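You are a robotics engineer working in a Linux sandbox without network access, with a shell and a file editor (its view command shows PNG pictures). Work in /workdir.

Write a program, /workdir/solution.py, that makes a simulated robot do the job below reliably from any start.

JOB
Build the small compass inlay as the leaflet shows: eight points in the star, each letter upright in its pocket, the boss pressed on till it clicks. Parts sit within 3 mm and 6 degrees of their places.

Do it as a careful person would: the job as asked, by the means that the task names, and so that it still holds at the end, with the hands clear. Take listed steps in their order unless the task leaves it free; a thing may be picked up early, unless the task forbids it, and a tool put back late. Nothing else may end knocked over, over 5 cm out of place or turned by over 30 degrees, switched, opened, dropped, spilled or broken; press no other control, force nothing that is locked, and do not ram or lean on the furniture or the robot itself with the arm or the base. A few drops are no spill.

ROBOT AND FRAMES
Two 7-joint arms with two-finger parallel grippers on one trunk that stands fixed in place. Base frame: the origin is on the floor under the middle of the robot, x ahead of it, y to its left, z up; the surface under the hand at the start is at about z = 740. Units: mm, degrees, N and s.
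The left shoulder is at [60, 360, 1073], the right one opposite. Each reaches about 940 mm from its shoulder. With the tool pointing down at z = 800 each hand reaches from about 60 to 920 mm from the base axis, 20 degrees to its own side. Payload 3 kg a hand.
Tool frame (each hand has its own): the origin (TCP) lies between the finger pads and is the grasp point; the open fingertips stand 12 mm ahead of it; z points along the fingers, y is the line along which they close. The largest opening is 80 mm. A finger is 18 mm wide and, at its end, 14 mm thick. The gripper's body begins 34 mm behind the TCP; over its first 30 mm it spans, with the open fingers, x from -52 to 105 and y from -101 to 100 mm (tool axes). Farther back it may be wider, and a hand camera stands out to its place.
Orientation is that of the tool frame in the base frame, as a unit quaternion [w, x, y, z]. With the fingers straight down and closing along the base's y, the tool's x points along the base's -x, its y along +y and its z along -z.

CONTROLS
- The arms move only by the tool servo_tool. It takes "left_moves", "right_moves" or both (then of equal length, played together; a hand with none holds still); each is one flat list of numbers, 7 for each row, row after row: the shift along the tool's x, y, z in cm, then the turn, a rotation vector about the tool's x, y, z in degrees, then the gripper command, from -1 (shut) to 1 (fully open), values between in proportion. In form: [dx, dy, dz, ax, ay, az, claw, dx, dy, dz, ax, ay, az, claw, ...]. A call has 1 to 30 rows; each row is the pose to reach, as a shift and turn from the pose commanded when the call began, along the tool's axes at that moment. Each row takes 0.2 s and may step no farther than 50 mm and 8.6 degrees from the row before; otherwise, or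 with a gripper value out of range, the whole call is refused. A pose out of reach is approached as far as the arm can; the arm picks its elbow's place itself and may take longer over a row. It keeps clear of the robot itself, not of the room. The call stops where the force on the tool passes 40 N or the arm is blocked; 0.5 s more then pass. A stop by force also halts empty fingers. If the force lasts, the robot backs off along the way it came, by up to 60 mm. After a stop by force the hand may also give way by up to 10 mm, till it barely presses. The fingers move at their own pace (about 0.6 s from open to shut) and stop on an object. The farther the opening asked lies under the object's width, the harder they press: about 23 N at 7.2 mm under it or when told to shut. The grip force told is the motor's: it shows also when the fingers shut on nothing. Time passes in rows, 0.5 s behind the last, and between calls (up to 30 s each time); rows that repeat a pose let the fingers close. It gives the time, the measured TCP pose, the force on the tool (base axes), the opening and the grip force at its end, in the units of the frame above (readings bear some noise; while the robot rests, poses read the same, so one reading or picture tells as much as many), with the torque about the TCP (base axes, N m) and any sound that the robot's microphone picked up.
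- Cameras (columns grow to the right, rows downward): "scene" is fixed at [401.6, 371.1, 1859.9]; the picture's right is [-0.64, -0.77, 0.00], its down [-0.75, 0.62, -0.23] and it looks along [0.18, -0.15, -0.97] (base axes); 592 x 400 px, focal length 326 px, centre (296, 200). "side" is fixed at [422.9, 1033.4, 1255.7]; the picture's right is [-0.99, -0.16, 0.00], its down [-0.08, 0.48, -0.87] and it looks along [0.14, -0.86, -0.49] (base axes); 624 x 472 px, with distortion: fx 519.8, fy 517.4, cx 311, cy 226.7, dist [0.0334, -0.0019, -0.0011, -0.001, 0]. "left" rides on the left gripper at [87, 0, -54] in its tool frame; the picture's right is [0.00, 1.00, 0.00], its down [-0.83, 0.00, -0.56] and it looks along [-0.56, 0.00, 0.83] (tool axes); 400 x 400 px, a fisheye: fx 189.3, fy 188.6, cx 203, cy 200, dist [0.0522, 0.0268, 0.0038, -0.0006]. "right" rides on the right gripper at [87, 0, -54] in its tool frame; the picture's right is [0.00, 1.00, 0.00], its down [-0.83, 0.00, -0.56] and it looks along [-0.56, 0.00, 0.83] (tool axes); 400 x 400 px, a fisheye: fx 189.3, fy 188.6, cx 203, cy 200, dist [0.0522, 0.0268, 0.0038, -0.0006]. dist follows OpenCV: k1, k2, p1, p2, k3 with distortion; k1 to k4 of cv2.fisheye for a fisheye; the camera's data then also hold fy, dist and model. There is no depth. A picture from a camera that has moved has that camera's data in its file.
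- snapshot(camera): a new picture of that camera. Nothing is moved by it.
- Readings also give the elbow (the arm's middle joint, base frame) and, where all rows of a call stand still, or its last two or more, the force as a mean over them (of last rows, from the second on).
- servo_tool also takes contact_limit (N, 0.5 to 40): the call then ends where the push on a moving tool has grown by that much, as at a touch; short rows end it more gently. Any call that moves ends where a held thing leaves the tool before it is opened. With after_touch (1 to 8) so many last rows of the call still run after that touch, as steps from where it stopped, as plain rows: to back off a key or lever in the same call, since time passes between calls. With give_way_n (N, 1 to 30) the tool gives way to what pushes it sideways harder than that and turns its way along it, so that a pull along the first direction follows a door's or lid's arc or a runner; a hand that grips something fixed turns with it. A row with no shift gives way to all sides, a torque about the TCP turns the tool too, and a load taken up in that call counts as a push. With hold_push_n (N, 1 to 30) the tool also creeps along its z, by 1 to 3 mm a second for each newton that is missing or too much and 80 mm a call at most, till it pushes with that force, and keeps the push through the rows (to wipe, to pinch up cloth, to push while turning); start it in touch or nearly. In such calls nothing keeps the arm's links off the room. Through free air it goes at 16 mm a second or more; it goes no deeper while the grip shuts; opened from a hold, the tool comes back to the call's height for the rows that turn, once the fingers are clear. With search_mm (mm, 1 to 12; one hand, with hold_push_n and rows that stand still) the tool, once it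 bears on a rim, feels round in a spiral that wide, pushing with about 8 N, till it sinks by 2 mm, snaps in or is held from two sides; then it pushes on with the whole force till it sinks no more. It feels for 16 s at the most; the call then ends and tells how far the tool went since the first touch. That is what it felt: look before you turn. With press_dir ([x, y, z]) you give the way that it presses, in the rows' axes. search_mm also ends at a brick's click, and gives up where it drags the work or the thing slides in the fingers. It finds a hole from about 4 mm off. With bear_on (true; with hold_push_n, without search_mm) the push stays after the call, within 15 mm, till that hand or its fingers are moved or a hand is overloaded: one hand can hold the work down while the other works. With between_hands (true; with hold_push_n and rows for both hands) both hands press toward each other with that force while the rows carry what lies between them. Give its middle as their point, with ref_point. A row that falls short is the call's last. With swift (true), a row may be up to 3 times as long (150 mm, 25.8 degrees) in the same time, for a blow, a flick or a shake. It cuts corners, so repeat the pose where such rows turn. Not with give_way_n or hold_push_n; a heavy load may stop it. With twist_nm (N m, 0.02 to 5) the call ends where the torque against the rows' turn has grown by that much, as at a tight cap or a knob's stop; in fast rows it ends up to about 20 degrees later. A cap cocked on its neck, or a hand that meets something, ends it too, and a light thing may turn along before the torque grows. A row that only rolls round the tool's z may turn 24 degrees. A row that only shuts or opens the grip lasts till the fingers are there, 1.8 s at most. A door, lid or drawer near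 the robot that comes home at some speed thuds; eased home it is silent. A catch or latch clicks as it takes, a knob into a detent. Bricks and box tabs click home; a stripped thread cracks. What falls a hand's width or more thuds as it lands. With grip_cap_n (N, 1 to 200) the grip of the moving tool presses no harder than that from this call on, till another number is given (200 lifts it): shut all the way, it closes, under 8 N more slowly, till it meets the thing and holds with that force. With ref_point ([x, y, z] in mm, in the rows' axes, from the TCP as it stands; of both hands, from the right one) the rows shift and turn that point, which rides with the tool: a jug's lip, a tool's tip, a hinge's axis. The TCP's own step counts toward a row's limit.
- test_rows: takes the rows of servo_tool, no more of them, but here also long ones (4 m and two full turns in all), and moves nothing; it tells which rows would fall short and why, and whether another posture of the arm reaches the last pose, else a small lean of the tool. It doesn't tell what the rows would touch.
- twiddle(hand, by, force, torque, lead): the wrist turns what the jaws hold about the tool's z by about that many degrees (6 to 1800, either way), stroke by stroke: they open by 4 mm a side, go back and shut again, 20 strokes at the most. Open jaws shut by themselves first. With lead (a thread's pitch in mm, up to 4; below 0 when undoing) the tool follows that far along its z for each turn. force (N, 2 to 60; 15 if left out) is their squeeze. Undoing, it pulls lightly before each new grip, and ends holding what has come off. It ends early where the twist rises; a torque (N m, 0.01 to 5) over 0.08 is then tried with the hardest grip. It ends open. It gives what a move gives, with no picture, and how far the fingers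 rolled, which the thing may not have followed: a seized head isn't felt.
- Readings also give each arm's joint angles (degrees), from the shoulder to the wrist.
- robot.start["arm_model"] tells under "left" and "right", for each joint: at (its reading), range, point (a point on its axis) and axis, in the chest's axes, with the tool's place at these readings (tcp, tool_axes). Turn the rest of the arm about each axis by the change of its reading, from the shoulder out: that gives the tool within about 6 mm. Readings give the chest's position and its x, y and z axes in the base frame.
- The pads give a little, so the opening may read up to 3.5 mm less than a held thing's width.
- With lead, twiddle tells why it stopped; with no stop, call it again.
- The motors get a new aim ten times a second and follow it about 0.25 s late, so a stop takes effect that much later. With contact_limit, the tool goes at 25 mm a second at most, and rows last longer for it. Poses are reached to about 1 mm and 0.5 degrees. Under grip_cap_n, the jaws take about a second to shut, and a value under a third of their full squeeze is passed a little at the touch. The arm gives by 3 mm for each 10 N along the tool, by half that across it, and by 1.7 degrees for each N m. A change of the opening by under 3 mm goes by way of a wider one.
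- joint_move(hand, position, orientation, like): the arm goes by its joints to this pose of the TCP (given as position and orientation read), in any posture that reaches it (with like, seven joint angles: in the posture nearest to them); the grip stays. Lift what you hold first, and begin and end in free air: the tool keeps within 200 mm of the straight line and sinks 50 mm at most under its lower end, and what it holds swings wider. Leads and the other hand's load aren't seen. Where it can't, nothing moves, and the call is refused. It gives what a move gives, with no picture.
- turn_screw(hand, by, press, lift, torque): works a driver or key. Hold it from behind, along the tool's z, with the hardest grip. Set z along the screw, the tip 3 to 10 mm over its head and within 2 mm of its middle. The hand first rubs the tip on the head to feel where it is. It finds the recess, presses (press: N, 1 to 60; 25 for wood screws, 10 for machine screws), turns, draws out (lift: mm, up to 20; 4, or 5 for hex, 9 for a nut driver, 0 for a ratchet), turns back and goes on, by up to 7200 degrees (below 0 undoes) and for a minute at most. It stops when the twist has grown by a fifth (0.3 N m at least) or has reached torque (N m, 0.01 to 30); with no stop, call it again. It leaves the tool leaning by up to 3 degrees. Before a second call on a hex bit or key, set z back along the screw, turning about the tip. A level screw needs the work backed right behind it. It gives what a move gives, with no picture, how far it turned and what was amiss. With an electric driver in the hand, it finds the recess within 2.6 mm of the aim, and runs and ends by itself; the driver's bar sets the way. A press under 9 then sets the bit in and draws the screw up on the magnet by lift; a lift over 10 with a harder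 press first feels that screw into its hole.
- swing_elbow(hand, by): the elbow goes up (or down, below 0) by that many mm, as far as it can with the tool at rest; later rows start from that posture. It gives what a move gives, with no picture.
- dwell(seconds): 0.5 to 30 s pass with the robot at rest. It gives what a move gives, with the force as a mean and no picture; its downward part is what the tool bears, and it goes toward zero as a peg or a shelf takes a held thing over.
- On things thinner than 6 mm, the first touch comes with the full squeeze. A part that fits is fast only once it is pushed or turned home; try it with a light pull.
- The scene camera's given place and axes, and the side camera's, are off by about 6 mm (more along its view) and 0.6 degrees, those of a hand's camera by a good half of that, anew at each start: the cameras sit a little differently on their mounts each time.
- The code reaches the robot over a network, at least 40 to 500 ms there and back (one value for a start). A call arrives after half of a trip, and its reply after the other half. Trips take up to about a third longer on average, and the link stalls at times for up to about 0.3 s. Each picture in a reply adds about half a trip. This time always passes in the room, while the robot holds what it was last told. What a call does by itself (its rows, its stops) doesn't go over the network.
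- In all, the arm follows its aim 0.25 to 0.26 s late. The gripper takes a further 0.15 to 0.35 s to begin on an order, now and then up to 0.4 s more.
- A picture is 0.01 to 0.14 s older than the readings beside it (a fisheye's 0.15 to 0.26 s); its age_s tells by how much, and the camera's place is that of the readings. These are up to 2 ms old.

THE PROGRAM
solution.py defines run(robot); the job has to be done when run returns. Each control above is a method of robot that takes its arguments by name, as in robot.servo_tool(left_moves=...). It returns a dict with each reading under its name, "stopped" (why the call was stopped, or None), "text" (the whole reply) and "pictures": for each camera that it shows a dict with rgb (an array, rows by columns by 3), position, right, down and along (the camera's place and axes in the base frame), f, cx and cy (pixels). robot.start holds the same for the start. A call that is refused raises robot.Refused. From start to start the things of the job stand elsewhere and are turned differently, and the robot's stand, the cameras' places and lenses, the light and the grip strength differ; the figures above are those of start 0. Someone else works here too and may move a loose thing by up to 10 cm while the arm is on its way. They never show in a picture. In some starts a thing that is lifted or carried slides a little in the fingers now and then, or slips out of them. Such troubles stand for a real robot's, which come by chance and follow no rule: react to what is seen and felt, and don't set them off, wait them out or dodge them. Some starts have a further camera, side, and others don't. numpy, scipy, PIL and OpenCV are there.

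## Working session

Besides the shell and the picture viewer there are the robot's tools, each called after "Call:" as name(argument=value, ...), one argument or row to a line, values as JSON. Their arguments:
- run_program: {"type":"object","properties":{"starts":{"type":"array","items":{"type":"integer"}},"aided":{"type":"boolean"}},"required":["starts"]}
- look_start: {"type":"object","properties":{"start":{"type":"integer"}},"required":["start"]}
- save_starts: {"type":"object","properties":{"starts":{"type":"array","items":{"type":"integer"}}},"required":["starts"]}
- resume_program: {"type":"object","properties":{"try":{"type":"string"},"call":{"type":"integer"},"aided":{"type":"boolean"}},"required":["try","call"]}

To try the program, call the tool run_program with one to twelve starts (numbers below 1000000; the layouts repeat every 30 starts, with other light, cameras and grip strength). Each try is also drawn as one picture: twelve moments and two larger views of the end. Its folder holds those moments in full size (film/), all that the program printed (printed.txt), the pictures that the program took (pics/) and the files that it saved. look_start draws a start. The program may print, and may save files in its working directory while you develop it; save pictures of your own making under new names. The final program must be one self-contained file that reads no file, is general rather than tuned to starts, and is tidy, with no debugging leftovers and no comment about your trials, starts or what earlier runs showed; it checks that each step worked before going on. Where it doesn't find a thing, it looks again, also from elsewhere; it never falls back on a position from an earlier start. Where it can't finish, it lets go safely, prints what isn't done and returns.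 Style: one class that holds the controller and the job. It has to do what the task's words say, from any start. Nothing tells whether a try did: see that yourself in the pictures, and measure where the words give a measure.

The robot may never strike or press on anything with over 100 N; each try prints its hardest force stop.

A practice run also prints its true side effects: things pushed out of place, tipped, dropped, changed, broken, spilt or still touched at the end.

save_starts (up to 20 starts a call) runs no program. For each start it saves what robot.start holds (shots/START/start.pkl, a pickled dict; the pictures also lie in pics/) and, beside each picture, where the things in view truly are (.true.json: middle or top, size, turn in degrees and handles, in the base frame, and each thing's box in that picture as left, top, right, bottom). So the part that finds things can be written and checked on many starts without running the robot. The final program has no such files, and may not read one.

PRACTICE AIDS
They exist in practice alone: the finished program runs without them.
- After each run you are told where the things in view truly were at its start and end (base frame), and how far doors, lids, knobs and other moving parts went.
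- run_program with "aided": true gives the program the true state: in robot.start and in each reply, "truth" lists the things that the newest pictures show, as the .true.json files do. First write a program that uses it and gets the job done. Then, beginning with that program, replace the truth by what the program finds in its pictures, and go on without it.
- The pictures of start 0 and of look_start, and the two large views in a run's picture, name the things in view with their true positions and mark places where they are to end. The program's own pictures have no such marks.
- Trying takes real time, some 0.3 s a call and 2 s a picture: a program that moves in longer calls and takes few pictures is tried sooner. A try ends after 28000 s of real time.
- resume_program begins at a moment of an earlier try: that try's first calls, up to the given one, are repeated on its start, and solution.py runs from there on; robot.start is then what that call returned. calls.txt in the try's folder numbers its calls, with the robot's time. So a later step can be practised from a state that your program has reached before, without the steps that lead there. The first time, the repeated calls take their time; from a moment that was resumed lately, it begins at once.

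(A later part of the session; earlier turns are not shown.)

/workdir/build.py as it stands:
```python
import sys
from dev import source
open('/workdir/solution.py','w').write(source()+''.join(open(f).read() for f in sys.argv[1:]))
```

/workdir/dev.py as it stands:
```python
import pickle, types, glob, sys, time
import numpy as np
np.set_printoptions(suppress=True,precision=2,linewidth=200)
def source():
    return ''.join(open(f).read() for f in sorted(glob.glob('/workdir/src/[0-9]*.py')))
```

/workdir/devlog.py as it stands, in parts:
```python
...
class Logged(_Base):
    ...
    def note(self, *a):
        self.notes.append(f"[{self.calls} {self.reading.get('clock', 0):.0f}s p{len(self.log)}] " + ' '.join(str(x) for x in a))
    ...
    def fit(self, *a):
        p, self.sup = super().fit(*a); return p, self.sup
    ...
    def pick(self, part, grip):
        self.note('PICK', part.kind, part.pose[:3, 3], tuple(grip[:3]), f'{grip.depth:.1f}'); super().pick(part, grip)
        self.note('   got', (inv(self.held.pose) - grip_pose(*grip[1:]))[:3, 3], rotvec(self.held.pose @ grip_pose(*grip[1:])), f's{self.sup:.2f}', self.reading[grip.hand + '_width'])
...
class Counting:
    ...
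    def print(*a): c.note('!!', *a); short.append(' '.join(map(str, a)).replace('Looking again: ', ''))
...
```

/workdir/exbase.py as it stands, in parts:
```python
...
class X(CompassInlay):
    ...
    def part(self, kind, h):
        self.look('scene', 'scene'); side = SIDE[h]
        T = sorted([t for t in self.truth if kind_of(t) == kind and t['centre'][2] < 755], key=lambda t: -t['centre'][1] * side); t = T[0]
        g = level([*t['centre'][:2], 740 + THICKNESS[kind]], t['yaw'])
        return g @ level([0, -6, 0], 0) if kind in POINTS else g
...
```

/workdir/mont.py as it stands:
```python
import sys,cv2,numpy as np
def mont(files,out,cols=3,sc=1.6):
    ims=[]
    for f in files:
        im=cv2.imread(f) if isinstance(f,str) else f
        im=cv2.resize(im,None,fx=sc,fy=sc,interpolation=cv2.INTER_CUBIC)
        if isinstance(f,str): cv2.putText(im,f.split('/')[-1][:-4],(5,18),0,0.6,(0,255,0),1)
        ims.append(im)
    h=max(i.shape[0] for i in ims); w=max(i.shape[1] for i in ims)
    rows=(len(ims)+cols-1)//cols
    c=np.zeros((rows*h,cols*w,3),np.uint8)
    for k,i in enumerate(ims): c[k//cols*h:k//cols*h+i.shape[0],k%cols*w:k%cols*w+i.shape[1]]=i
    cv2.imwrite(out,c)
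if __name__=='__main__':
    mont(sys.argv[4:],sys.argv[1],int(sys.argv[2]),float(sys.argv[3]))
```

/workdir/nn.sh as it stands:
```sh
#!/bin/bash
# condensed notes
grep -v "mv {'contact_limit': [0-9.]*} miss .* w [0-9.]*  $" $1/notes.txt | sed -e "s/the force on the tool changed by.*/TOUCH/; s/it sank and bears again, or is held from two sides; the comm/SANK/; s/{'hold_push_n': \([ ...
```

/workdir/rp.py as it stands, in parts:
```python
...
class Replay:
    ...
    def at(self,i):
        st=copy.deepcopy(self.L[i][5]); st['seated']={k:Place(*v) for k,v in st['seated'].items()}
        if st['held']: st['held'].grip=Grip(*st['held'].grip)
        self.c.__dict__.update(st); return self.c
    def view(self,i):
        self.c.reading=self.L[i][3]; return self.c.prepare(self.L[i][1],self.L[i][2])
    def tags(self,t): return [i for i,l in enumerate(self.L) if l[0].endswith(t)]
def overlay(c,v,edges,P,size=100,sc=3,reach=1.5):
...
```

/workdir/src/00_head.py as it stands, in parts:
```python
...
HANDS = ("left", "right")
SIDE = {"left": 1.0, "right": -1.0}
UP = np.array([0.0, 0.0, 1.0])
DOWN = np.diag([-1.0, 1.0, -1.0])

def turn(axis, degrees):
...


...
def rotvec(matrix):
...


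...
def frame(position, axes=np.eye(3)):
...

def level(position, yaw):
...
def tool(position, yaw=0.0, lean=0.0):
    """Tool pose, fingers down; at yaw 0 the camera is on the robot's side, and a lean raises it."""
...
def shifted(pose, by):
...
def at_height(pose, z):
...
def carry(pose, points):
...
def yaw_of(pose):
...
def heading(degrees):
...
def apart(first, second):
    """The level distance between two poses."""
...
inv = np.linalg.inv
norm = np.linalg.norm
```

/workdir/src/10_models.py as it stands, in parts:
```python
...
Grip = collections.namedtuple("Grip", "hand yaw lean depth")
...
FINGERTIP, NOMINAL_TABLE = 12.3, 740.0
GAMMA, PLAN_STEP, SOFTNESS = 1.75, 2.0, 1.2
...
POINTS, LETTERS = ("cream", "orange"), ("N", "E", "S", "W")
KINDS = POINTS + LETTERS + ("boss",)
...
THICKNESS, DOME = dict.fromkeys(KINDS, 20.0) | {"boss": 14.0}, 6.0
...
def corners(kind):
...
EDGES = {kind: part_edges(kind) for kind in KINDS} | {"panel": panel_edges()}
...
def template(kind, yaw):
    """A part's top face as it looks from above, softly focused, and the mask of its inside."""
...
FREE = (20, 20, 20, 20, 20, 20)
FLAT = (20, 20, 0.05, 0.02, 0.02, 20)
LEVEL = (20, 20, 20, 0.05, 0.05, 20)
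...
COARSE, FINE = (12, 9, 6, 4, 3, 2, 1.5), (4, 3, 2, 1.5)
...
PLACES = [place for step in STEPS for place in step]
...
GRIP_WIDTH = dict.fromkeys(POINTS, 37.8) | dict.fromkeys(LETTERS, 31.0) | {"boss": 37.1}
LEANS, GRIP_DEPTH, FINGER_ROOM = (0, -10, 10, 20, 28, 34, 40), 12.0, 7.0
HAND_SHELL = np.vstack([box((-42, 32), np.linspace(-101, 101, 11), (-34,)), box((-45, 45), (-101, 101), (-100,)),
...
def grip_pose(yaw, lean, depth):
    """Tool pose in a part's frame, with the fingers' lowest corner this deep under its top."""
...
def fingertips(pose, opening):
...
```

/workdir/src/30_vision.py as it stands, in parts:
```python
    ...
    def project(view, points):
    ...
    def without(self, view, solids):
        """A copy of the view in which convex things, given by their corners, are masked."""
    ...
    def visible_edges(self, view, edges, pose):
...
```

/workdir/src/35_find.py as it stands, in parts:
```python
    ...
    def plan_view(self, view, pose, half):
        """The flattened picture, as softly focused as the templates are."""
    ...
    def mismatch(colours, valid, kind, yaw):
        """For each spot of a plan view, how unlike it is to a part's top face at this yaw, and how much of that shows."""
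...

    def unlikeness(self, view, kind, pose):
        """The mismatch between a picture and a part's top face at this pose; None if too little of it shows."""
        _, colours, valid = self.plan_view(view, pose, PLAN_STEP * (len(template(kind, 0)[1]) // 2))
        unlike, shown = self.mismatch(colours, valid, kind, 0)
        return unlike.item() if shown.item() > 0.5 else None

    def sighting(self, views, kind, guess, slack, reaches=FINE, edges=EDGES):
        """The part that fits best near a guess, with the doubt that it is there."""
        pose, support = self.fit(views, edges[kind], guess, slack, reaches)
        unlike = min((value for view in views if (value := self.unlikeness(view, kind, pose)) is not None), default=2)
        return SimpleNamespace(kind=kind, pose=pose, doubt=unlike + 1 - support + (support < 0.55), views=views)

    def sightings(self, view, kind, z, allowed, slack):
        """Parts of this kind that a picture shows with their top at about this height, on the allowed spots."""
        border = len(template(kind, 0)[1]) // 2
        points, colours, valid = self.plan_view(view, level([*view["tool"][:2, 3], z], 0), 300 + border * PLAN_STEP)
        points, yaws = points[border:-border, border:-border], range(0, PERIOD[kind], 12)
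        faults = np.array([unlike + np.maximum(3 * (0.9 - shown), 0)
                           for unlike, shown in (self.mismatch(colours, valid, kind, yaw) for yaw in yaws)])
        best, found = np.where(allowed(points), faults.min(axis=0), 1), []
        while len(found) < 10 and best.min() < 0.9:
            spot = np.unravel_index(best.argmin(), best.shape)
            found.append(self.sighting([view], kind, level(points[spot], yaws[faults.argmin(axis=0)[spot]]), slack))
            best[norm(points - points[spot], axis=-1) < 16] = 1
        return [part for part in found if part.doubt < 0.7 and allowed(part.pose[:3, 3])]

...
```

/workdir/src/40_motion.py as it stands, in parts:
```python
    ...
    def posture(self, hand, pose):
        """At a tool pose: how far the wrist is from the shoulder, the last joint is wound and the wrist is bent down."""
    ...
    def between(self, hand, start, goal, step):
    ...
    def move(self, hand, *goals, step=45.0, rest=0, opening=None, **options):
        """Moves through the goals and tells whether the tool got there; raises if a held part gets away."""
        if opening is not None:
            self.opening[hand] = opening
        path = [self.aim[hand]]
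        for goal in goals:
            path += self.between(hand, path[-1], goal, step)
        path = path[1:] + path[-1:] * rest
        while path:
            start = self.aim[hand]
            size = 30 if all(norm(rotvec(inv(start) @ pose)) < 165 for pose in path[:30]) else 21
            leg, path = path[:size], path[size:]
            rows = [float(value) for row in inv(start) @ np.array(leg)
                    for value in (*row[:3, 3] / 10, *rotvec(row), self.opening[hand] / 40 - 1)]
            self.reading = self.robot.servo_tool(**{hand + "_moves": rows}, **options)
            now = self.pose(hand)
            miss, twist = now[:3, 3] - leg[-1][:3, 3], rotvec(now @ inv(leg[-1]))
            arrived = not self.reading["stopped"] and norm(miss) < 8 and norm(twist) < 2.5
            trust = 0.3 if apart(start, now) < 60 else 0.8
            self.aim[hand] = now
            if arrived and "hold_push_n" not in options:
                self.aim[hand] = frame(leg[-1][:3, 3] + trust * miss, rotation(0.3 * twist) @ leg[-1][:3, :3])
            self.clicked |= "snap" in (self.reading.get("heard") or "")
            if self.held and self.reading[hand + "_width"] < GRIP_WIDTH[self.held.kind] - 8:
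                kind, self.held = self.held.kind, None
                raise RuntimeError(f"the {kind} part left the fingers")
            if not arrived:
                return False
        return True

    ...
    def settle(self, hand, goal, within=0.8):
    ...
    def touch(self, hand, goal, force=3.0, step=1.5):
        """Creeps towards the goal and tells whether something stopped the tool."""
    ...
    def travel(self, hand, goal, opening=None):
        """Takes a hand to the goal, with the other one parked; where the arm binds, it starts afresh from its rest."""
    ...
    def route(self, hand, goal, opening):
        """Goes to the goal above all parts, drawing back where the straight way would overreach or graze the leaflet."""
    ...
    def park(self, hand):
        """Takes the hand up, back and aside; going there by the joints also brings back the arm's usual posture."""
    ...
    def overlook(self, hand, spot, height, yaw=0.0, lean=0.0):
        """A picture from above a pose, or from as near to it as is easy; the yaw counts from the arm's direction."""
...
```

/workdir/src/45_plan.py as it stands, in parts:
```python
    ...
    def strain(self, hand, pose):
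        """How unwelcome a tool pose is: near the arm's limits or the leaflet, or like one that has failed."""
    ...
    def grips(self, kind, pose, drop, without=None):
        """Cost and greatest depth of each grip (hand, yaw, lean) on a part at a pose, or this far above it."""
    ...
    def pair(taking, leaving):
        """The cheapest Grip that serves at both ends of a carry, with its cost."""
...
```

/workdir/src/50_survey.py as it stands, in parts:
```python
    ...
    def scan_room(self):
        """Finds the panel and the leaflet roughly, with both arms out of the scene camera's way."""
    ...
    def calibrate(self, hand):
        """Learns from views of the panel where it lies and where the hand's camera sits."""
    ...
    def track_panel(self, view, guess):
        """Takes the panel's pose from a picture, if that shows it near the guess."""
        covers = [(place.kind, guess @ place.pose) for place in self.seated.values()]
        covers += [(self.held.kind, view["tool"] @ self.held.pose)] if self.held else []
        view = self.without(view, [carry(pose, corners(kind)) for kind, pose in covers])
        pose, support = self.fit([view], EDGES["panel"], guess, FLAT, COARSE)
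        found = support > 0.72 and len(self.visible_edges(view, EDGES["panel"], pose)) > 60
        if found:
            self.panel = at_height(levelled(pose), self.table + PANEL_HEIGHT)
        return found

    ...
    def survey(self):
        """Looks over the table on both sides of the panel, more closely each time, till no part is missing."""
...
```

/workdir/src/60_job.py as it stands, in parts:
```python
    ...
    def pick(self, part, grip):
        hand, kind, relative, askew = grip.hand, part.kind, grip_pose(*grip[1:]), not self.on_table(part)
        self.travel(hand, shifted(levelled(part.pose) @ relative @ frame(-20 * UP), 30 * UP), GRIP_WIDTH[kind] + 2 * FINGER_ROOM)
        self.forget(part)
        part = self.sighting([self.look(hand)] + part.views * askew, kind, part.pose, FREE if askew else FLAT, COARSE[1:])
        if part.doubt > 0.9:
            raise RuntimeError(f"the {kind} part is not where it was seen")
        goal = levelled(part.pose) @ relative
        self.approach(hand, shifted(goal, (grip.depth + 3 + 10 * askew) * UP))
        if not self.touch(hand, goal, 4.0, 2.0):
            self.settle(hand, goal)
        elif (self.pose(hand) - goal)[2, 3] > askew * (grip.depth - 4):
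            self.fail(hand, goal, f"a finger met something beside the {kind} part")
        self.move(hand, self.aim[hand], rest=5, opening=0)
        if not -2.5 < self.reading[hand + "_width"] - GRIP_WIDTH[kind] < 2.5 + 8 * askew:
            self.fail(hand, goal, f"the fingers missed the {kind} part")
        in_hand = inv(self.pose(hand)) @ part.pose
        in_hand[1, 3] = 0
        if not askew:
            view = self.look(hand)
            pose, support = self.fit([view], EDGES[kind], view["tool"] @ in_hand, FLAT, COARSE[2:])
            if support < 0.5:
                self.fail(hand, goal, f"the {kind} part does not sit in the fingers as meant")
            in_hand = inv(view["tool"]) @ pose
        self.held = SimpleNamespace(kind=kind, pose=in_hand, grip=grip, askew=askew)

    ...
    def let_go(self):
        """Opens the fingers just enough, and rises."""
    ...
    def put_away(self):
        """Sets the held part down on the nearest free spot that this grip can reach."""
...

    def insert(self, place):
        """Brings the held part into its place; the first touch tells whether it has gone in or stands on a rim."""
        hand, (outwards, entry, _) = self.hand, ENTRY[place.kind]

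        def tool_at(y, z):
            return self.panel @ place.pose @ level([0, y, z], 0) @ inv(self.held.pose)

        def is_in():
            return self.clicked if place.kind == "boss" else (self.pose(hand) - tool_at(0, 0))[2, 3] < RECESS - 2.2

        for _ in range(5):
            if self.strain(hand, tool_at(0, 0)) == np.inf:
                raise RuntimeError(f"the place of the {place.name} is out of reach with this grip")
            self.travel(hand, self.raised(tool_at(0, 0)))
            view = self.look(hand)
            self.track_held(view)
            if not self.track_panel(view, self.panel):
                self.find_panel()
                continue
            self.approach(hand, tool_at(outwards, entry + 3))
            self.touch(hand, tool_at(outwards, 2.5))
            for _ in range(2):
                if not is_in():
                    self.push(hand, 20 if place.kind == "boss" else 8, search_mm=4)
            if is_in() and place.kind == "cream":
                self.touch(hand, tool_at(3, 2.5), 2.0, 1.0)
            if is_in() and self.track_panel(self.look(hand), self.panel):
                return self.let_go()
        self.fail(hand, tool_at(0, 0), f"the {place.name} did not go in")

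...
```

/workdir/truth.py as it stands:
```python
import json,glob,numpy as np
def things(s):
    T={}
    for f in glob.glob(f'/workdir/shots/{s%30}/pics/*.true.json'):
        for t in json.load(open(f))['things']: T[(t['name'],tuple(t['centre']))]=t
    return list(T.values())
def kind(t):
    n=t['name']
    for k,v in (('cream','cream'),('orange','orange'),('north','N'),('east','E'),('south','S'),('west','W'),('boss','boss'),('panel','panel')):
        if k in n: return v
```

View /workdir/v/a.png

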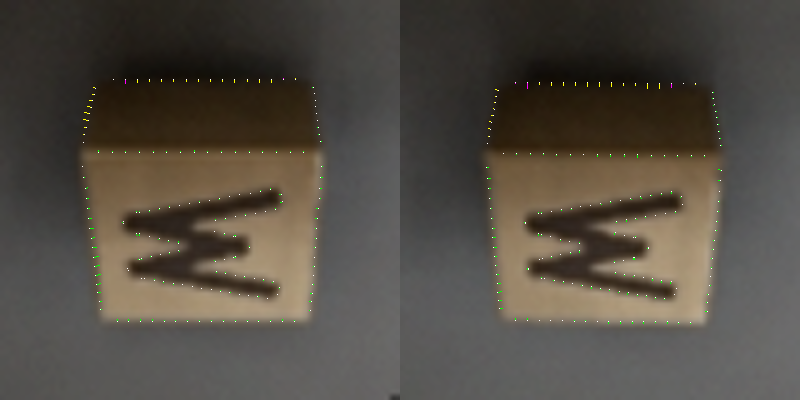

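```bash
cd /workdir && python - <<'E'
p='src/35_find.py'; s=open(p).read()
a=s.index('    def unlikeness(self'); b=s.index('    def sightings(self')
s=s[:a]+'''    def unlikeness(self, view, kind, pose):
        """The mismatch between a picture and a part's top face at this pose; None if too little of it shows.

        It counts the more where a letter other than the one meant would match better."""
        _, colours, valid = self.plan_view(view, pose, PLAN_STEP * (len(template(kind, 0)[1]) // 2))
        unlike, shown = (value.item() for value in self.mismatch(colours, valid, kind, 0))
        rivals = itertools.product(LETTERS, range(0, 360, 90)) if kind in LETTERS else ()
        best = min((self.mismatch(colours, valid, *rival)[0].item() for rival in rivals), default=unlike)
        return unlike + 3 * (unlike - best) if shown > 0.5 else None

    def sighting(self, views, kind, guess, slack, reaches=FINE, edges=EDGES):
        """The part that fits best near a guess, with the doubt that it is there."""
        pose, support = self.fit(views, edges[kind], guess, slack, reaches)
        unlike = min((value for view in views if (value := self.unlikeness(view, kind, pose)) is not None), default=2)
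        doubt = unlike + 1 - support + (support < 0.55)
        return SimpleNamespace(kind=kind, pose=pose, support=support, doubt=doubt, views=views)

'''+s[b:]
open(p,'w').write(s)
E
cat > t31.py <<'E'
from rp import *
import os
rng=np.random.default_rng(0); good=[];bad=[]
for run in sorted(os.listdir('runs')):
    if run[:3] not in('013','014','016'): continue
    R=Replay(run)
    for i in R.tags('insert/insert'):
        c=R.at(i); v=R.view(i); P=c.panel.copy()
        def sup(g):
            covers=[(p.kind,g@p.pose) for p in c.seated.values()]+[(c.held.kind,v['tool']@c.held.pose)]
            w=c.without(v,[carry(p,corners(k)) for k,p in covers]); p,s=c.fit([w],EDGES['panel'],g,FLAT,COARSE)
            return s,len(c.visible_edges(w,EDGES['panel'],p)),apart(p,P)
        s,n,d=sup(P); good.append((s,n,d,run,i))
        if i%3==0:
            s,n,d=sup(shifted(P,rng.uniform(12,90)*heading(rng.uniform(0,360)))@level([0,0,0],rng.normal(0,4)))
            if d>3: bad.append((s,n,d,run,i))
good.sort(); bad.sort(reverse=True)
print(len(good),len(bad))
for g in good[:14]+bad[:6]: print('%.2f %d %.1f %s %d'%g)
R=Replay('016_start72'); c=R.at(110)
for i in (108,109,110):
    v=R.view(i); E=c.panel@[p for p in PLACES if p.kind=='E'][0].pose
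    print(i,c.unlikeness(v,'E',E),[round(c.unlikeness(v,'S',E@level([0,0,0],y)) or -1,2) for y in (0,90)])
E
python t31.py
```

```text
495 115
0.50 298 1.9 014_start54 20
0.51 503 0.5 014_start66 26
0.57 301 0.6 013_start10 98
0.67 131 0.4 014_start51 86
0.69 130 0.2 014_start51 84
0.69 151 0.2 014_start56 87
0.70 147 0.2 016_start72 98
0.70 153 0.3 014_start56 89
0.71 146 0.3 016_start72 94
0.71 147 0.6 016_start72 96
0.71 323 0.6 014_start60 24
0.72 144 0.2 014_start52 85
0.72 149 0.1 014_start56 91
0.73 152 0.2 016_start72 100
0.41 33 71.6 013_start11 93
0.35 237 13.6 014_start52 93
0.34 240 45.7 016_start72 135
0.31 146 44.9 014_start68 78
0.30 180 54.8 016_start73 102
0.28 251 25.2 013_start10 87
108 0.13269548118114471 [0.89, 2.32]
109 0.107496477663517 [1.21, 2.41]
110 0.19951151311397552 [1.02, 2.19]
```

```bash
cd /workdir && cat > t30.py <<'E'
from rp import *
ims=[]
for run,i in (('014_start54',20),('014_start66',26),('014_start51',84)):
    R=Replay(run); c=R.at(i); v=R.view(i); g=c.panel
    covers=[(p.kind,g@p.pose) for p in c.seated.values()]+[(c.held.kind,v['tool']@c.held.pose)]
    w=c.without(v,[carry(p,corners(k)) for k,p in covers]); p,s=c.fit([w],EDGES['panel'],g,FLAT,COARSE)
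    q,s2=c.fit([w],EDGES['panel'],p,FREE,COARSE); d=inv(g)@q; print(s,s2,d[:3,3],rotvec(d),R.L[i][2].get('age_s'),(v['tool']-c.aim[c.hand])[:3,3],c.posture(c.hand,v['tool']),R.L[i][3][c.hand+'_joint angles'])
    ims.append(overlay(c,w,EDGES['panel'],p,400,1,3)[:300])
cv2.imwrite('v/a.png',np.hstack(ims))
E
python t30.py
```

```text
0.5048741130076139 0.9550173010380623 [-0.11  0.09  1.07] [-0.05 -0.11  0.  ] 0.249 [ 0.3  -0.11 -0.06] (np.float64(653.8488273781388), np.float64(3.220445675973167), np.float64(48.06603118537515)) [8.4, 59.0, 23.6, 75.3, -26.5, 51.1, 16.0]
0.5136881481034151 0.8983573577259166 [0.23 0.21 0.94] [0.04 0.03 0.02] 0.205 [0.36 0.51 0.18] (np.float64(679.8153325855818), np.float64(-86.30689497691594), np.float64(50.01687411041831)) [13.2, 66.5, 29.3, 64.7, -21.5, 52.9, -71.7]
0.6930271368760329 0.7101427406502457 [0.05 0.03 0.96] [-0.52 -0.2  -0.01] 0.227 [-0.39 -0.6   0.04] (np.float64(697.3000274951618), np.float64(-143.94625694653476), np.float64(26.600491032807142)) [14.2, 73.3, 16.2, 53.3, -42.8, 32.8, -135.3]
```

View /workdir/v/a.png

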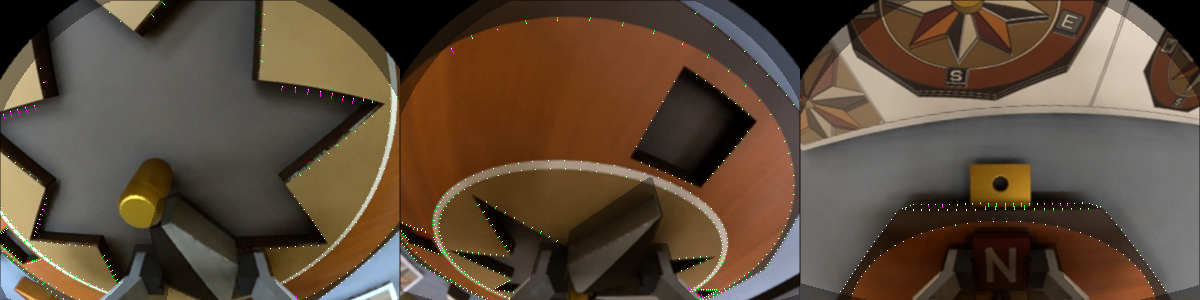

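```bash
cd /workdir && cat > t31.py <<'E'
from rp import *
import os,collections
out=collections.defaultdict(list)
for run in sorted(os.listdir('runs')):
    if run[:3] not in('013','014','016'): continue
    R=Replay(run)
    for i in R.tags('insert/insert'):
        c=R.at(i); v=R.view(i); g=c.panel.copy(); low=v['tool'][2,3]<800
        if low and R.L[i+1][0].endswith('inspect'): ref=R.L[min(i+3,len(R.L)-1)][5]['panel']
        elif not low and R.L[i-1][0].endswith('pick'): ref=g
        else: continue
        covers=[(p.kind,g@p.pose) for p in c.seated.values()]+[(c.held.kind,v['tool']@c.held.pose)]
        w=c.without(v,[carry(p,corners(k)) for k,p in covers]); at=carry(inv(ref),(v['tool']@c.held.pose)[:3,3])*(1,1,0)
        for name,sl in (('FLAT',FLAT),('LEVEL',LEVEL),('Z1',(20,20,.3,.02,.02,20))):
            p,s=c.fit([w],EDGES['panel'],g,sl,COARSE); out[name,low].append((norm((carry(p,at)-carry(ref,at))[:2]),s,(p-g)[2,3]))
for k in sorted(out):
    a=np.array(out[k]); print(k,len(a),'err',np.percentile(a[:,0],[50,90,99]),'sup',np.percentile(a[:,1],[0,2,10,50]),'dz',np.percentile(a[:,2],[5,50,95]))
E
python t31.py
```

```text
('FLAT', np.False_) 237 err [0.36 0.75 1.31] sup [0.57 0.82 0.88 0.98] dz [-0.02  0.01  0.04]
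('FLAT', np.True_) 237 err [0.33 0.62 1.18] sup [0.72 0.74 0.84 0.97] dz [-0.02  0.01  0.04]
('LEVEL', np.False_) 237 err [0.35 0.76 1.24] sup [0.79 0.83 0.9  0.98] dz [-0.22  0.08  0.38]
('LEVEL', np.True_) 237 err [0.32 0.59 0.89] sup [0.68 0.73 0.87 0.98] dz [-0.27  0.1   0.4 ]
('Z1', np.False_) 237 err [0.36 0.73 1.22] sup [0.79 0.83 0.9  0.98] dz [-0.16  0.06  0.31]
('Z1', np.True_) 237 err [0.32 0.58 0.89] sup [0.72 0.74 0.86 0.98] dz [-0.2   0.07  0.34]
```

```bash
cd /workdir && python - <<'E'
p='src/50_survey.py'; s=open(p).read()
s=s.replace('''        pose, support = self.fit([view], EDGES["panel"], guess, FLAT, COARSE)
        found = support > 0.72 and len(self.visible_edges(view, EDGES["panel"], pose)) > 60
''','''        pose, support = self.fit([view], EDGES["panel"], guess, LEVEL, COARSE)
        found = support > 0.6 and abs(pose - guess)[2, 3] < 3 and len(self.visible_edges(view, EDGES["panel"], pose)) > 60
''')
open(p,'w').write(s)
p='src/40_motion.py'; s=open(p).read()
s=s.replace('if self.held and self.reading[hand + "_width"]','if self.held and hand == self.hand and self.reading[hand + "_width"]')
open(p,'w').write(s)
p='src/00_head.py'; s=open(p).read()
s=s.replace('SIDE = {"left": 1.0, "right": -1.0}\n','SIDE = {"left": 1.0, "right": -1.0}\nOTHER = {"left": "right", "right": "left"}\n')
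open(p,'w').write(s)
p='src/60_job.py'; s=open(p).read()
s=s.replace('if part.doubt > 0.9:\n            raise RuntimeError(f"the {kind} part is not where','if part.doubt > 0.9 and (part.support < 0.75 or part.doubt > 1.5):\n            raise RuntimeError(f"the {kind} part is not where')
s=s.replace('''    def insert(self, place):''','''    def turn_over(self):
        """Passes the held part to the other hand, which takes it from the opposite side, fingertips to fingertips."""
        held, taker, thickness = self.held, OTHER[self.hand], THICKNESS[self.held.kind]
        offer = tool([500, 0, self.table + 150], 90 * SIDE[self.hand], 90)
        facing = frame((2 * FINGERTIP + TIP_GAP) * UP, turn("x", 180))
        self.travel(self.hand, offer)
        self.settle(self.hand, offer)
        try:
            if self.route(taker, offer @ facing @ frame(-50 * UP), GRIP_WIDTH[held.kind] + 2 * FINGER_ROOM):
                self.settle(taker, offer @ facing @ frame(-20 * UP))
                self.touch(taker, offer @ facing)
                self.move(taker, self.aim[taker], rest=5, opening=0)
            if abs(self.reading[taker + "_width"] - GRIP_WIDTH[held.kind]) > 3:
                raise RuntimeError(f"the {taker} hand got no hold of the {held.kind} part")
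            self.hand, held.pose = taker, facing @ held.pose @ frame(-thickness * UP, turn("y", 180))
            held.grip = Grip(taker, -held.grip.yaw % 360, 0, thickness - held.grip.depth - TIP_GAP)
        finally:
            free = OTHER[self.hand]
            self.move(free, self.aim[free], rest=4, opening=80)
            self.move(free, self.aim[free] @ frame(-80 * UP), step=10)
            self.park(free)

    def insert(self, place):''')
open(p,'w').write(s)
p='src/10_models.py'; s=open(p).read()
s=s.replace('LEANS, GRIP_DEPTH, FINGER_ROOM = (0, -10, 10, 20, 28, 34, 40), 12.0, 7.0','LEANS, GRIP_DEPTH, FINGER_ROOM, TIP_GAP = (0, -10, 10, 20, 28, 34, 40), 12.0, 7.0, 2.5')
open(p,'w').write(s)
E
cat > t32.py <<'E'
from rp import *
R=Replay('014_start62'); c=R.at(30)
for h in HANDS:
    offer=tool([500,0,890],90*SIDE[h],90)
    for st in (tool([380,480*SIDE[h],1020]),tool([700,300*SIDE[h],820],-130*SIDE[h])):
        print(h,[tuple(np.round(c.posture(h,p)).astype(int).tolist()) for p in c.between(h,st,offer,45)[::4]])
    facing=frame((2*FINGERTIP+TIP_GAP)*UP,turn('x',180)); print(np.allclose((offer@facing)[:3,:3],tool([0,0,0],-90*SIDE[h],90)[:3,:3]))
for yaw in (67.5,112.5,247.5,0,90):
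    hp=facing@inv(grip_pose(yaw,0,8.5))@frame(-20*UP,turn('y',180))
    print(yaw,[ (y,np.abs(inv(hp)-grip_pose(y,0,9)).max().round(2)) for y in (-yaw%360,(180-yaw)%360)])
E
python t32.py
```

```text
left [(311, -9, 59), (382, 19, 70), (426, 32, 52), (436, 31, 20), (450, 19, -19)]
left [(547, -113, 36), (540, -67, 38), (576, -36, 55), (631, -15, 78), (670, 6, 74), (660, 26, 58), (599, 34, 38), (512, 29, 8)]
True
right [(311, -9, 59), (382, 19, 70), (426, 32, 52), (436, 31, 20), (450, 19, -19)]
right [(547, -113, 36), (540, -67, 38), (576, -36, 55), (631, -15, 78), (670, 6, 74), (660, 26, 58), (599, 34, 38), (512, 29, 8)]
True
67.5 [(292.5, np.float64(1.85)), (112.5, np.float64(0.0))]
112.5 [(247.5, np.float64(1.85)), (67.5, np.float64(0.0))]
247.5 [(112.5, np.float64(1.85)), (292.5, np.float64(0.0))]
0 [(0, np.float64(2.0)), (180, np.float64(0.0))]
90 [(270, np.float64(2.0)), (90, np.float64(0.0))]
```

```bash
cd /workdir && sed -i 's/Grip(taker, -held.grip.yaw % 360,/Grip(taker, (180 - held.grip.yaw) % 360,/' src/60_job.py && cat > ex7.py <<'E'

def _build(self):
    self.scan_room()
    for hand in HANDS: self.calibrate(hand)
    self.survey()
    todo = [min((p for p in self.loose if p.kind == k), key=lambda p: p.pose[0, 3]) for k in KINDS]
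    for part in todo:
        try:
            ways = {k: (c, min(d, THICKNESS[part.kind] / 2 - 1.5)) for k, (c, d) in self.grips(part.kind, part.pose, -2.5, part).items() if k[2] == 0}
            self.pick(part, self.pair(ways, ways)[1])
            self.turn_over()
            self.note('turned', self.hand, self.reading[self.hand + '_width'], self.reading['left_joint angles'], self.reading['right_joint angles'])
            self.put_away()
            self.note('down at', self.loose[-1].kind, self.loose[-1].pose[:3, 3], yaw_of(self.loose[-1].pose))
            for h, y in ((170, 0), (150, -90)): self.overlook(self.hand, self.loose[-1].pose, h, y)
        except RuntimeError as e:
            print(e)
            if self.held: self.put_away()
            else: self.let_go()
Logged.build = _build
E
python build.py devlog.py ex7.py
```

```text
(no output)
```

Call:
run_program(
  starts=[62],
  aided=true,
)

```text
start 62: the program ran to its end; ended at 643 s after 261 calls; force stops 0; side effects: none; picture: runs/017_start62/film.png
truly, at the start (base frame, mm): routed inlay panel middle [697.0, -15.0, 762.0], turned -90.0 degrees; cream compass point middle [524.0, 407.0, 750.0], turned -53.0 degrees; cream compass point middle [700.0, -268.0, 750.0], turned 13.0 degrees; cream compass point middle [549.0, -238.0, 750.0], turned 100.0 degrees; cream compass point middle [650.0, 262.0, 750.0], turned 60.0 degrees; orange compass point middle [821.0, -241.0, 750.0], turned -52.0 degrees; orange compass point middle [668.0, 457.0, 750.0], turned 17.0 degrees; orange compass point middle [388.0, -286.0, 750.0], turned 99.0 degrees; orange compass point middle [853.0, 403.0, 750.0], turned -23.0 degrees; north letter tile middle [592.0, -360.0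, 750.0], turned -34.0 degrees; east letter tile middle [483.0, 88.0, 750.0], turned -134.0 degrees; south letter tile middle [782.0, 271.0, 750.0], turned -5.0 degrees; west letter tile middle [818.0, -352.0, 750.0], turned -47.0 degrees; brass center boss middle [473.0, -388.0, 750.0], turned 122.0 degrees
truly, at the end (base frame, mm): 
truly, parts that move: sample box lid flap turns from 90 (shut) to 0 (open) degrees: 0 at the start, 0 to 0 on the way, 0 at the end; sample box left lid wing turns from 90 (shut) to 0 (open) degrees: 0 at the start, 0 to 0 on the way, 0 at the end
```

```bash
cd /workdir && ./nn.sh runs/017_start62 | sed -n '/PICK/,$p' | cut -c1-170 | head -50; python - <<'E'
from rp import *
R=Replay('017_start62'); idx=[i for i,l in enumerate(R.L) if l[0]=='' ]; print(idx,[l[0] for l in R.L[-6:]])
from mont import mont
ims=[]
for i in idx[1::2]:
    c=R.at(i); v=R.view(i); m=np.round(c.project(v,c.loose[-1].pose[:3,3])).astype(int)
    ims.append(cv2.resize(R.L[i][2]['rgb'][max(m[1]-45,0):m[1]+45,max(m[0]-45,0):m[0]+45,::-1],(270,270),interpolation=cv2.INTER_CUBIC))
mont(ims,'v/a.png',4,1.0)
E
```

```text
[43 81s p17] PICK cream [519.5 403.2 760.1] ('left', 67.5, 0) 8.5
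[51 124s p19] got [ 0.2 -1. -0.8] [ 0.1 -0.1 0.2] s0.74 38.0
[63 155s p19] turned right 37.5 [-9.3, -34.4, -11.6, 158.9, -7.8, 55.4, -14.5] [2.4, 30.6, 14.8, 131.0, 102.1, 78.4, 16.9]
[63 155s p19] SET DOWN [440.9 -93.2 760.1]
[65 167s p19] mv lim3.0 miss [0.1 0.4 6.2] w 37.5 TOUCH
[67 171s p19] down at cream [440.9 -93.2 760.1] -135.0
[71 178s p21] PICK orange [ 393.6 -285.6 760.1] ('left', 67.5, 0) 8.5
[84 201s p23] got [ 0. -2.5 0.8] [-0.2 -0.1 -0.1] s0.69 37.8
[97 236s p23] turned right 37.9 [-8.8, -34.5, -12.0, 158.9, -8.3, 55.3, -13.9] [1.8, 30.2, 15.2, 131.2, 102.0, 78.4, 17.3]
[97 236s p23] SET DOWN [533.5 191.6 760.1]
[100 255s p23] mv lim3.0 miss [0.3 0.8 6.7] w 37.9 TOUCH
[102 258s p23] down at orange [533.5 191.6 760.1] 89.99999999999999
[106 268s p25] PICK N [ 591.9 -360.4 760.1] ('right', 0, 0) 8.5
[116 286s p27] got [-0.4 -0.1 -0. ] [-0.1 0. -0.4] s0.97 30.9
[129 320s p27] turned left 30.8 [2.7, 30.1, 14.4, 131.1, 101.9, 78.4, 17.4] [-9.3, -34.4, -11.4, 158.9, -7.8, 55.4, -14.4]
[129 320s p27] SET DOWN [615. 195.5 760.1]
[131 332s p27] mv lim3.0 miss [-1.3 -0.2 5.9] w 30.8 TOUCH
[133 336s p27] down at N [615. 195.5 760.1] -135.0
[137 344s p29] PICK E [484.6 87.7 760.1] ('left', 0, 0) 8.5
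[148 359s p31] got [-0.1 -0.4 -0.3] [-0. -0. -0.3] s0.80 31.3
[161 393s p31] turned right 31.3 [-9.3, -34.5, -11.6, 159.0, -7.8, 55.2, -14.1] [2.1, 30.1, 15.1, 131.2, 102.0, 77.9, 17.3]
[161 393s p31] SET DOWN [462.4 -14.5 760.1]
[164 410s p31] mv lim3.0 miss [1.1 0.1 6.3] w 31.3 TOUCH
[166 414s p31] down at E [462.4 -14.5 760.1] -0.0
[170 424s p33] PICK S [781.9 270.9 760.1] ('left', 90, 0) 8.5
[180 442s p35] got [ 0.4 -0.5 0.4] [ 0. -0. -0.7] s0.88 30.8
[192 474s p35] turned right 31.1 [-7.1, -34.6, -13.7, 158.9, -9.4, 55.4, -12.9] [2.3, 30.5, 14.9, 131.0, 102.2, 78.3, 17.0]
[192 474s p35] SET DOWN [ 639.3 -291.9 760.1]
[194 486s p35] mv lim3.0 miss [ 0.7 -0.6 4.2] w 31.1 TOUCH
[196 490s p35] down at S [ 639.3 -291.9 760.1] -135.0
[200 497s p37] PICK W [ 817.9 -352.1 760.1] ('right', 0, 0) 8.5
[210 515s p39] got [-0.2 -0. -0.5] [ 0.3 0. -0. ] s0.80 30.9
[222 546s p39] turned left 30.9 [4.3, 30.1, 12.8, 131.0, 102.4, 79.0, 17.7] [-9.4, -34.5, -11.5, 159.1, -7.9, 55.0, -14.3]
[222 546s p39] SET DOWN [751.5 195.5 760.1]
[224 558s p39] mv lim3.0 miss [0. 0.5 5.7] w 30.9 TOUCH
[226 561s p39] down at W [751.5 195.5 760.1] -135.0
[230 569s p41] PICK boss [ 473.6 -388.1 754.1] ('right', 0, 0) 5.5
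[241 587s p43] got [ 0.3 -0. 0.2] [-0.5 0.1 -0.5] s0.99 36.7
[253 617s p43] turned left 36.9 [2.1, 30.3, 15.1, 131.4, 102.4, 78.2, 17.1] [-9.4, -34.5, -11.3, 159.0, -7.8, 55.2, -14.3]
[253 617s p43] SET DOWN [727.6 265.8 754.1]
[255 632s p43] mv lim3.0 miss [-0.2 -0.5 10.7] w 36.9 TOUCH
[257 636s p43] down at boss [727.6 265.8 754.1] -135.0
[19, 20, 23, 24, 27, 28, 31, 32, 35, 36, 39, 40, 43, 44] ['', '', 'pick/pick', 'pick/pick', '', '']
```

View /workdir/v/a.png

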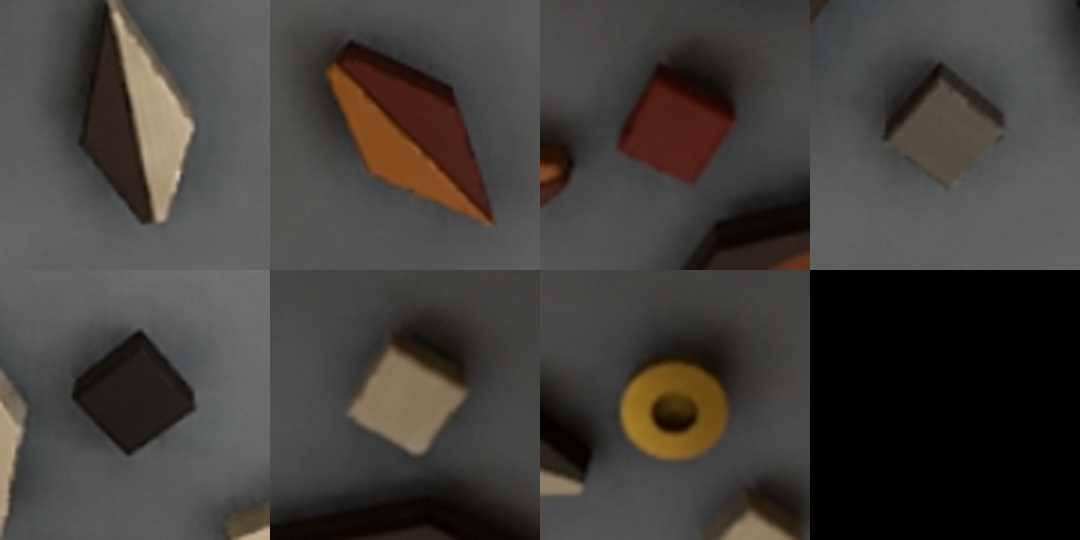

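```bash
cd /workdir && cat > ex8.py <<'E'

def _build(self):
    self.scan_room()
    for hand in HANDS: self.calibrate(hand)
    self.survey()
    rng = np.random.default_rng(int(self.robot.start['left_position'][0] * 10))
    todo = sorted(self.loose, key=lambda p: apart(p.pose, self.panel))
    used = []
    for part in todo:
        try:
            ways = {k: v for k, v in self.grips(part.kind, part.pose, -2.5, part).items() if k[2] == 0}
            cost, grip = self.pair(ways, ways)
            if cost > 6: continue
            spots = []
            for side in range(8):
                for along in (-35, 35):
                    spot = self.panel @ level([0, 0, 0], 45 * side) @ level([160 + rng.uniform(0, 9), along, 0], rng.choice([0, 180]) + rng.normal(0, 12))
                    goal = at_height(spot @ grip_pose(*grip[1:]), self.table + 80)
                    if self.strain(grip.hand, goal) < 1 and all(apart(spot, u) > 85 for u in used): spots.append((spot, goal))
            if not spots: continue
            self.pick(part, grip)
            spot, goal = spots[rng.integers(len(spots))]
            self.travel(grip.hand, goal); self.held = None; used.append(spot)
            self.move(grip.hand, goal, rest=5, opening=80)
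            self.note('dropped', part.kind, spot[:3, 3])
            for h, y in ((170, 0), (150, -90), (130, -150)): self.overlook(self.hand, spot, h, y)
        except RuntimeError as e:
            print(e)
            if self.held: self.put_away()
            else: self.let_go()
Logged.build = _build
E
python build.py devlog.py ex8.py
```

```text
(no output)
```

Call:
run_program(
  starts=[68,69],
  aided=true,
)

```text
start 68: the program ran to its end; ended at 332 s after 156 calls; force stops 0; side effects: none; picture: runs/018_start68/film.png
truly, at the start (base frame, mm): routed inlay panel middle [697.0, 135.0, 762.0], turned -90.0 degrees; cream compass point middle [464.0, 387.0, 750.0], turned 179.0 degrees; cream compass point middle [748.0, -63.0, 750.0], turned 93.0 degrees; cream compass point middle [566.0, -381.0, 750.0], turned 152.0 degrees; cream compass point middle [758.0, 407.0, 750.0], turned -89.0 degrees; orange compass point middle [779.0, -232.0, 750.0], turned -107.0 degrees; orange compass point middle [488.0, 572.0, 750.0], turned -117.0 degrees; orange compass point middle [417.0, -82.0, 750.0], turned 44.0 degrees; orange compass point middle [627.0, 372.0, 750.0], turned -28.0 degrees; north letter tile middle [662.0, -104.0, 750.0], turned 85.0 degrees; east letter tile middle [656.0, 461.0, 750.0], turned 107.0 degrees; south letter tile middle [548.0, 370.0, 750.0], turned -15.0 degrees; west letter tile middle [655.0, -216.0, 750.0], turned 94.0 degrees; brass center boss middle [648.0, -295.0, 750.0], turned 173.0 degrees; sample box lid flap middle [603.0, -544.0, 741.0], turned to 0.0 degrees (shut 90.0, open 0.0)
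truly, at the end (base frame, mm): routed inlay panel middle [697.0, 135.0, 762.0], turned -90.0 degrees; cream compass point middle [464.0, 387.0, 750.0], turned 179.0 degrees; cream compass point middle [490.0, 196.0, 757.0], turned 83.0 degrees; cream compass point middle [566.0, -381.0, 750.0], turned 152.0 degrees; cream compass point middle [542.0, 340.0, 750.0], turned 104.0 degrees; orange compass point middle [779.0, -232.0, 750.0], turned -107.0 degrees; orange compass point middle [488.0, 572.0, 750.0], turned -117.0 degrees; orange compass point middle [698.0, 334.0, 762.0], turned -180.0 degrees; orange compass point middle [659.0, -75.0, 750.0], turned 93.0 degrees; north letter tile middle [663.0, -123.0, 750.0], turned 93.0 degrees; east letter tile middle [515.0, 2.0, 750.0], turned -148.0 degrees; south letter tile middle [868.0, 222.0, 750.0], turned 48.0 degrees; west letter tile middle [655.0, -216.0, 750.0], turned 94.0 degrees; brass center boss middle [648.0, -295.0, 750.0], turned 173.0 degrees; leaflet middle [996.0, 142.0, 873.0], turned -88.0 degrees; sample box left lid wing middle [478.0, -642.0, 741.0], turned to 0.0 degrees (shut 90.0, open 0.0)
truly, parts that move: sample box lid flap turns from 90 (shut) to 0 (open) degrees: 0 at the start, 0 to 0 on the way, 0 at the end; sample box left lid wing turns from 90 (shut) to 0 (open) degrees: 0 at the start, 0 to 0 on the way, 0 at the end
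the N part is not where it was seen

start 69: the program ran to its end; ended at 349 s after 167 calls; force stops 0; side effects: none; picture: runs/018_start69/film.png
truly, at the start (base frame, mm): routed inlay panel middle [697.0, 35.0, 762.0], turned -90.0 degrees; cream compass point middle [477.0, 256.0, 750.0], turned -171.0 degrees; cream compass point middle [712.0, -235.0, 750.0], turned 171.0 degrees; cream compass point middle [618.0, -204.0, 750.0], turned 91.0 degrees; cream compass point middle [666.0, 337.0, 750.0], turned -85.0 degrees; orange compass point middle [833.0, -334.0, 750.0], turned -124.0 degrees; orange compass point middle [545.0, 410.0, 750.0], turned 77.0 degrees; orange compass point middle [626.0, -459.0, 750.0], turned 133.0 degrees; orange compass point middle [820.0, 239.0, 750.0], turned -82.0 degrees; north letter tile middle [784.0, -199.0, 750.0], turned -155.0 degrees; east letter tile middle [833.0, 310.0, 750.0], turned 1.0 degrees; south letter tile middle [634.0, 455.0, 750.0], turned 51.0 degrees; west letter tile middle [726.0, -337.0, 750.0], turned 3.0 degrees; brass center boss middle [573.0, -297.0, 750.0], turned 157.0 degrees; black clamp knob middle [603.0, 585.0, 751.0], turned 90.0 degrees
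truly, at the end (base frame, mm): routed inlay panel middle [697.0, 35.0, 762.0], turned -90.0 degrees; cream compass point middle [477.0, 256.0, 750.0], turned -171.0 degrees; cream compass point middle [712.0, -235.0, 750.0], turned 171.0 degrees; cream compass point middle [454.0, 74.0, 750.0], turned 155.0 degrees; cream compass point middle [541.0, 206.0, 750.0], turned 146.0 degrees; orange compass point middle [498.0, -89.0, 750.0], turned -140.0 degrees; orange compass point middle [545.0, 410.0, 750.0], turned 77.0 degrees; orange compass point middle [626.0, -459.0, 750.0], turned 133.0 degrees; orange compass point middle [747.0, 258.0, 750.0], turned -80.0 degrees; north letter tile middle [672.0, -197.0, 750.0], turned 84.0 degrees; east letter tile middle [801.0, 226.0, 750.0], turned -58.0 degrees; south letter tile middle [634.0, 455.0, 750.0], turned 51.0 degrees; west letter tile middle [726.0, -337.0, 750.0], turned 3.0 degrees; brass center boss middle [820.0, -151.0, 750.0], turned -22.0 degrees; black clamp knob middle [603.0, 585.0, 751.0], turned 90.0 degrees; black clamp knob middle [603.0, 665.0, 751.0], turned 90.0 degrees
truly, parts that move: sample box lid flap turns from 90 (shut) to 0 (open) degrees: 0 at the start, 0 to 0 on the way, 0 at the end; sample box left lid wing turns from 90 (shut) to 0 (open) degrees: 0 at the start, 0 to 0 on the way, 0 at the end
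the orange part is not where it was seen | a finger met something beside the cream part
```

```bash
cd /workdir && cat > t33.py <<'E'
from rp import *
from mont import mont
ims=[]
for run in sys.argv[1:]:
    R=Replay(run); idx=[i for i,l in enumerate(R.L) if l[0]=='' ]
    for i in idx[1::3]:
        c=R.at(i); v=R.view(i); m=np.round(c.project(v,at_height(v['tool'],750)[:3,3])).astype(int)
        im=cv2.resize(R.L[i][2]['rgb'][max(m[1]-70,0):m[1]+70,max(m[0]-70,0):m[0]+70,::-1],(200,200),interpolation=cv2.INTER_CUBIC)
        cv2.putText(im,f'{run[-2:]}:{i}',(3,12),0,.45,(0,255,0),1); ims.append(im)
mont(ims,'v/a.png',5,1.0)
E
python t33.py 018_start68 018_start69; grep -h dropped runs/018*/notes.txt | cut -c1-60
```

```text
[57 141s p19] dropped cream [520.8 170.3 765.2]
[78 181s p24] dropped orange [648.3 -26.1 765.2]
[102 222s p30] dropped S [824.1 226.8 765.2]
[118 253s p35] dropped cream [589.2 278.8 765.2]
[134 286s p40] dropped E [543.7  45.2 765.2]
[150 319s p45] dropped orange [718.2 303.6 765.2]
[61 143s p20] dropped cream [523.5  70.4 764.8]
[78 176s p25] dropped N [ 648.1 -132.8  764.8]
[103 224s p31] dropped cream [590.2 178.4 764.8]
[122 259s p36] dropped E [777.9 178.4 764.8]
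[141 298s p41] dropped boss [ 773.8 -105.4  764.8]
[161 338s p46] dropped orange [543.  -55.4 764.8]
```

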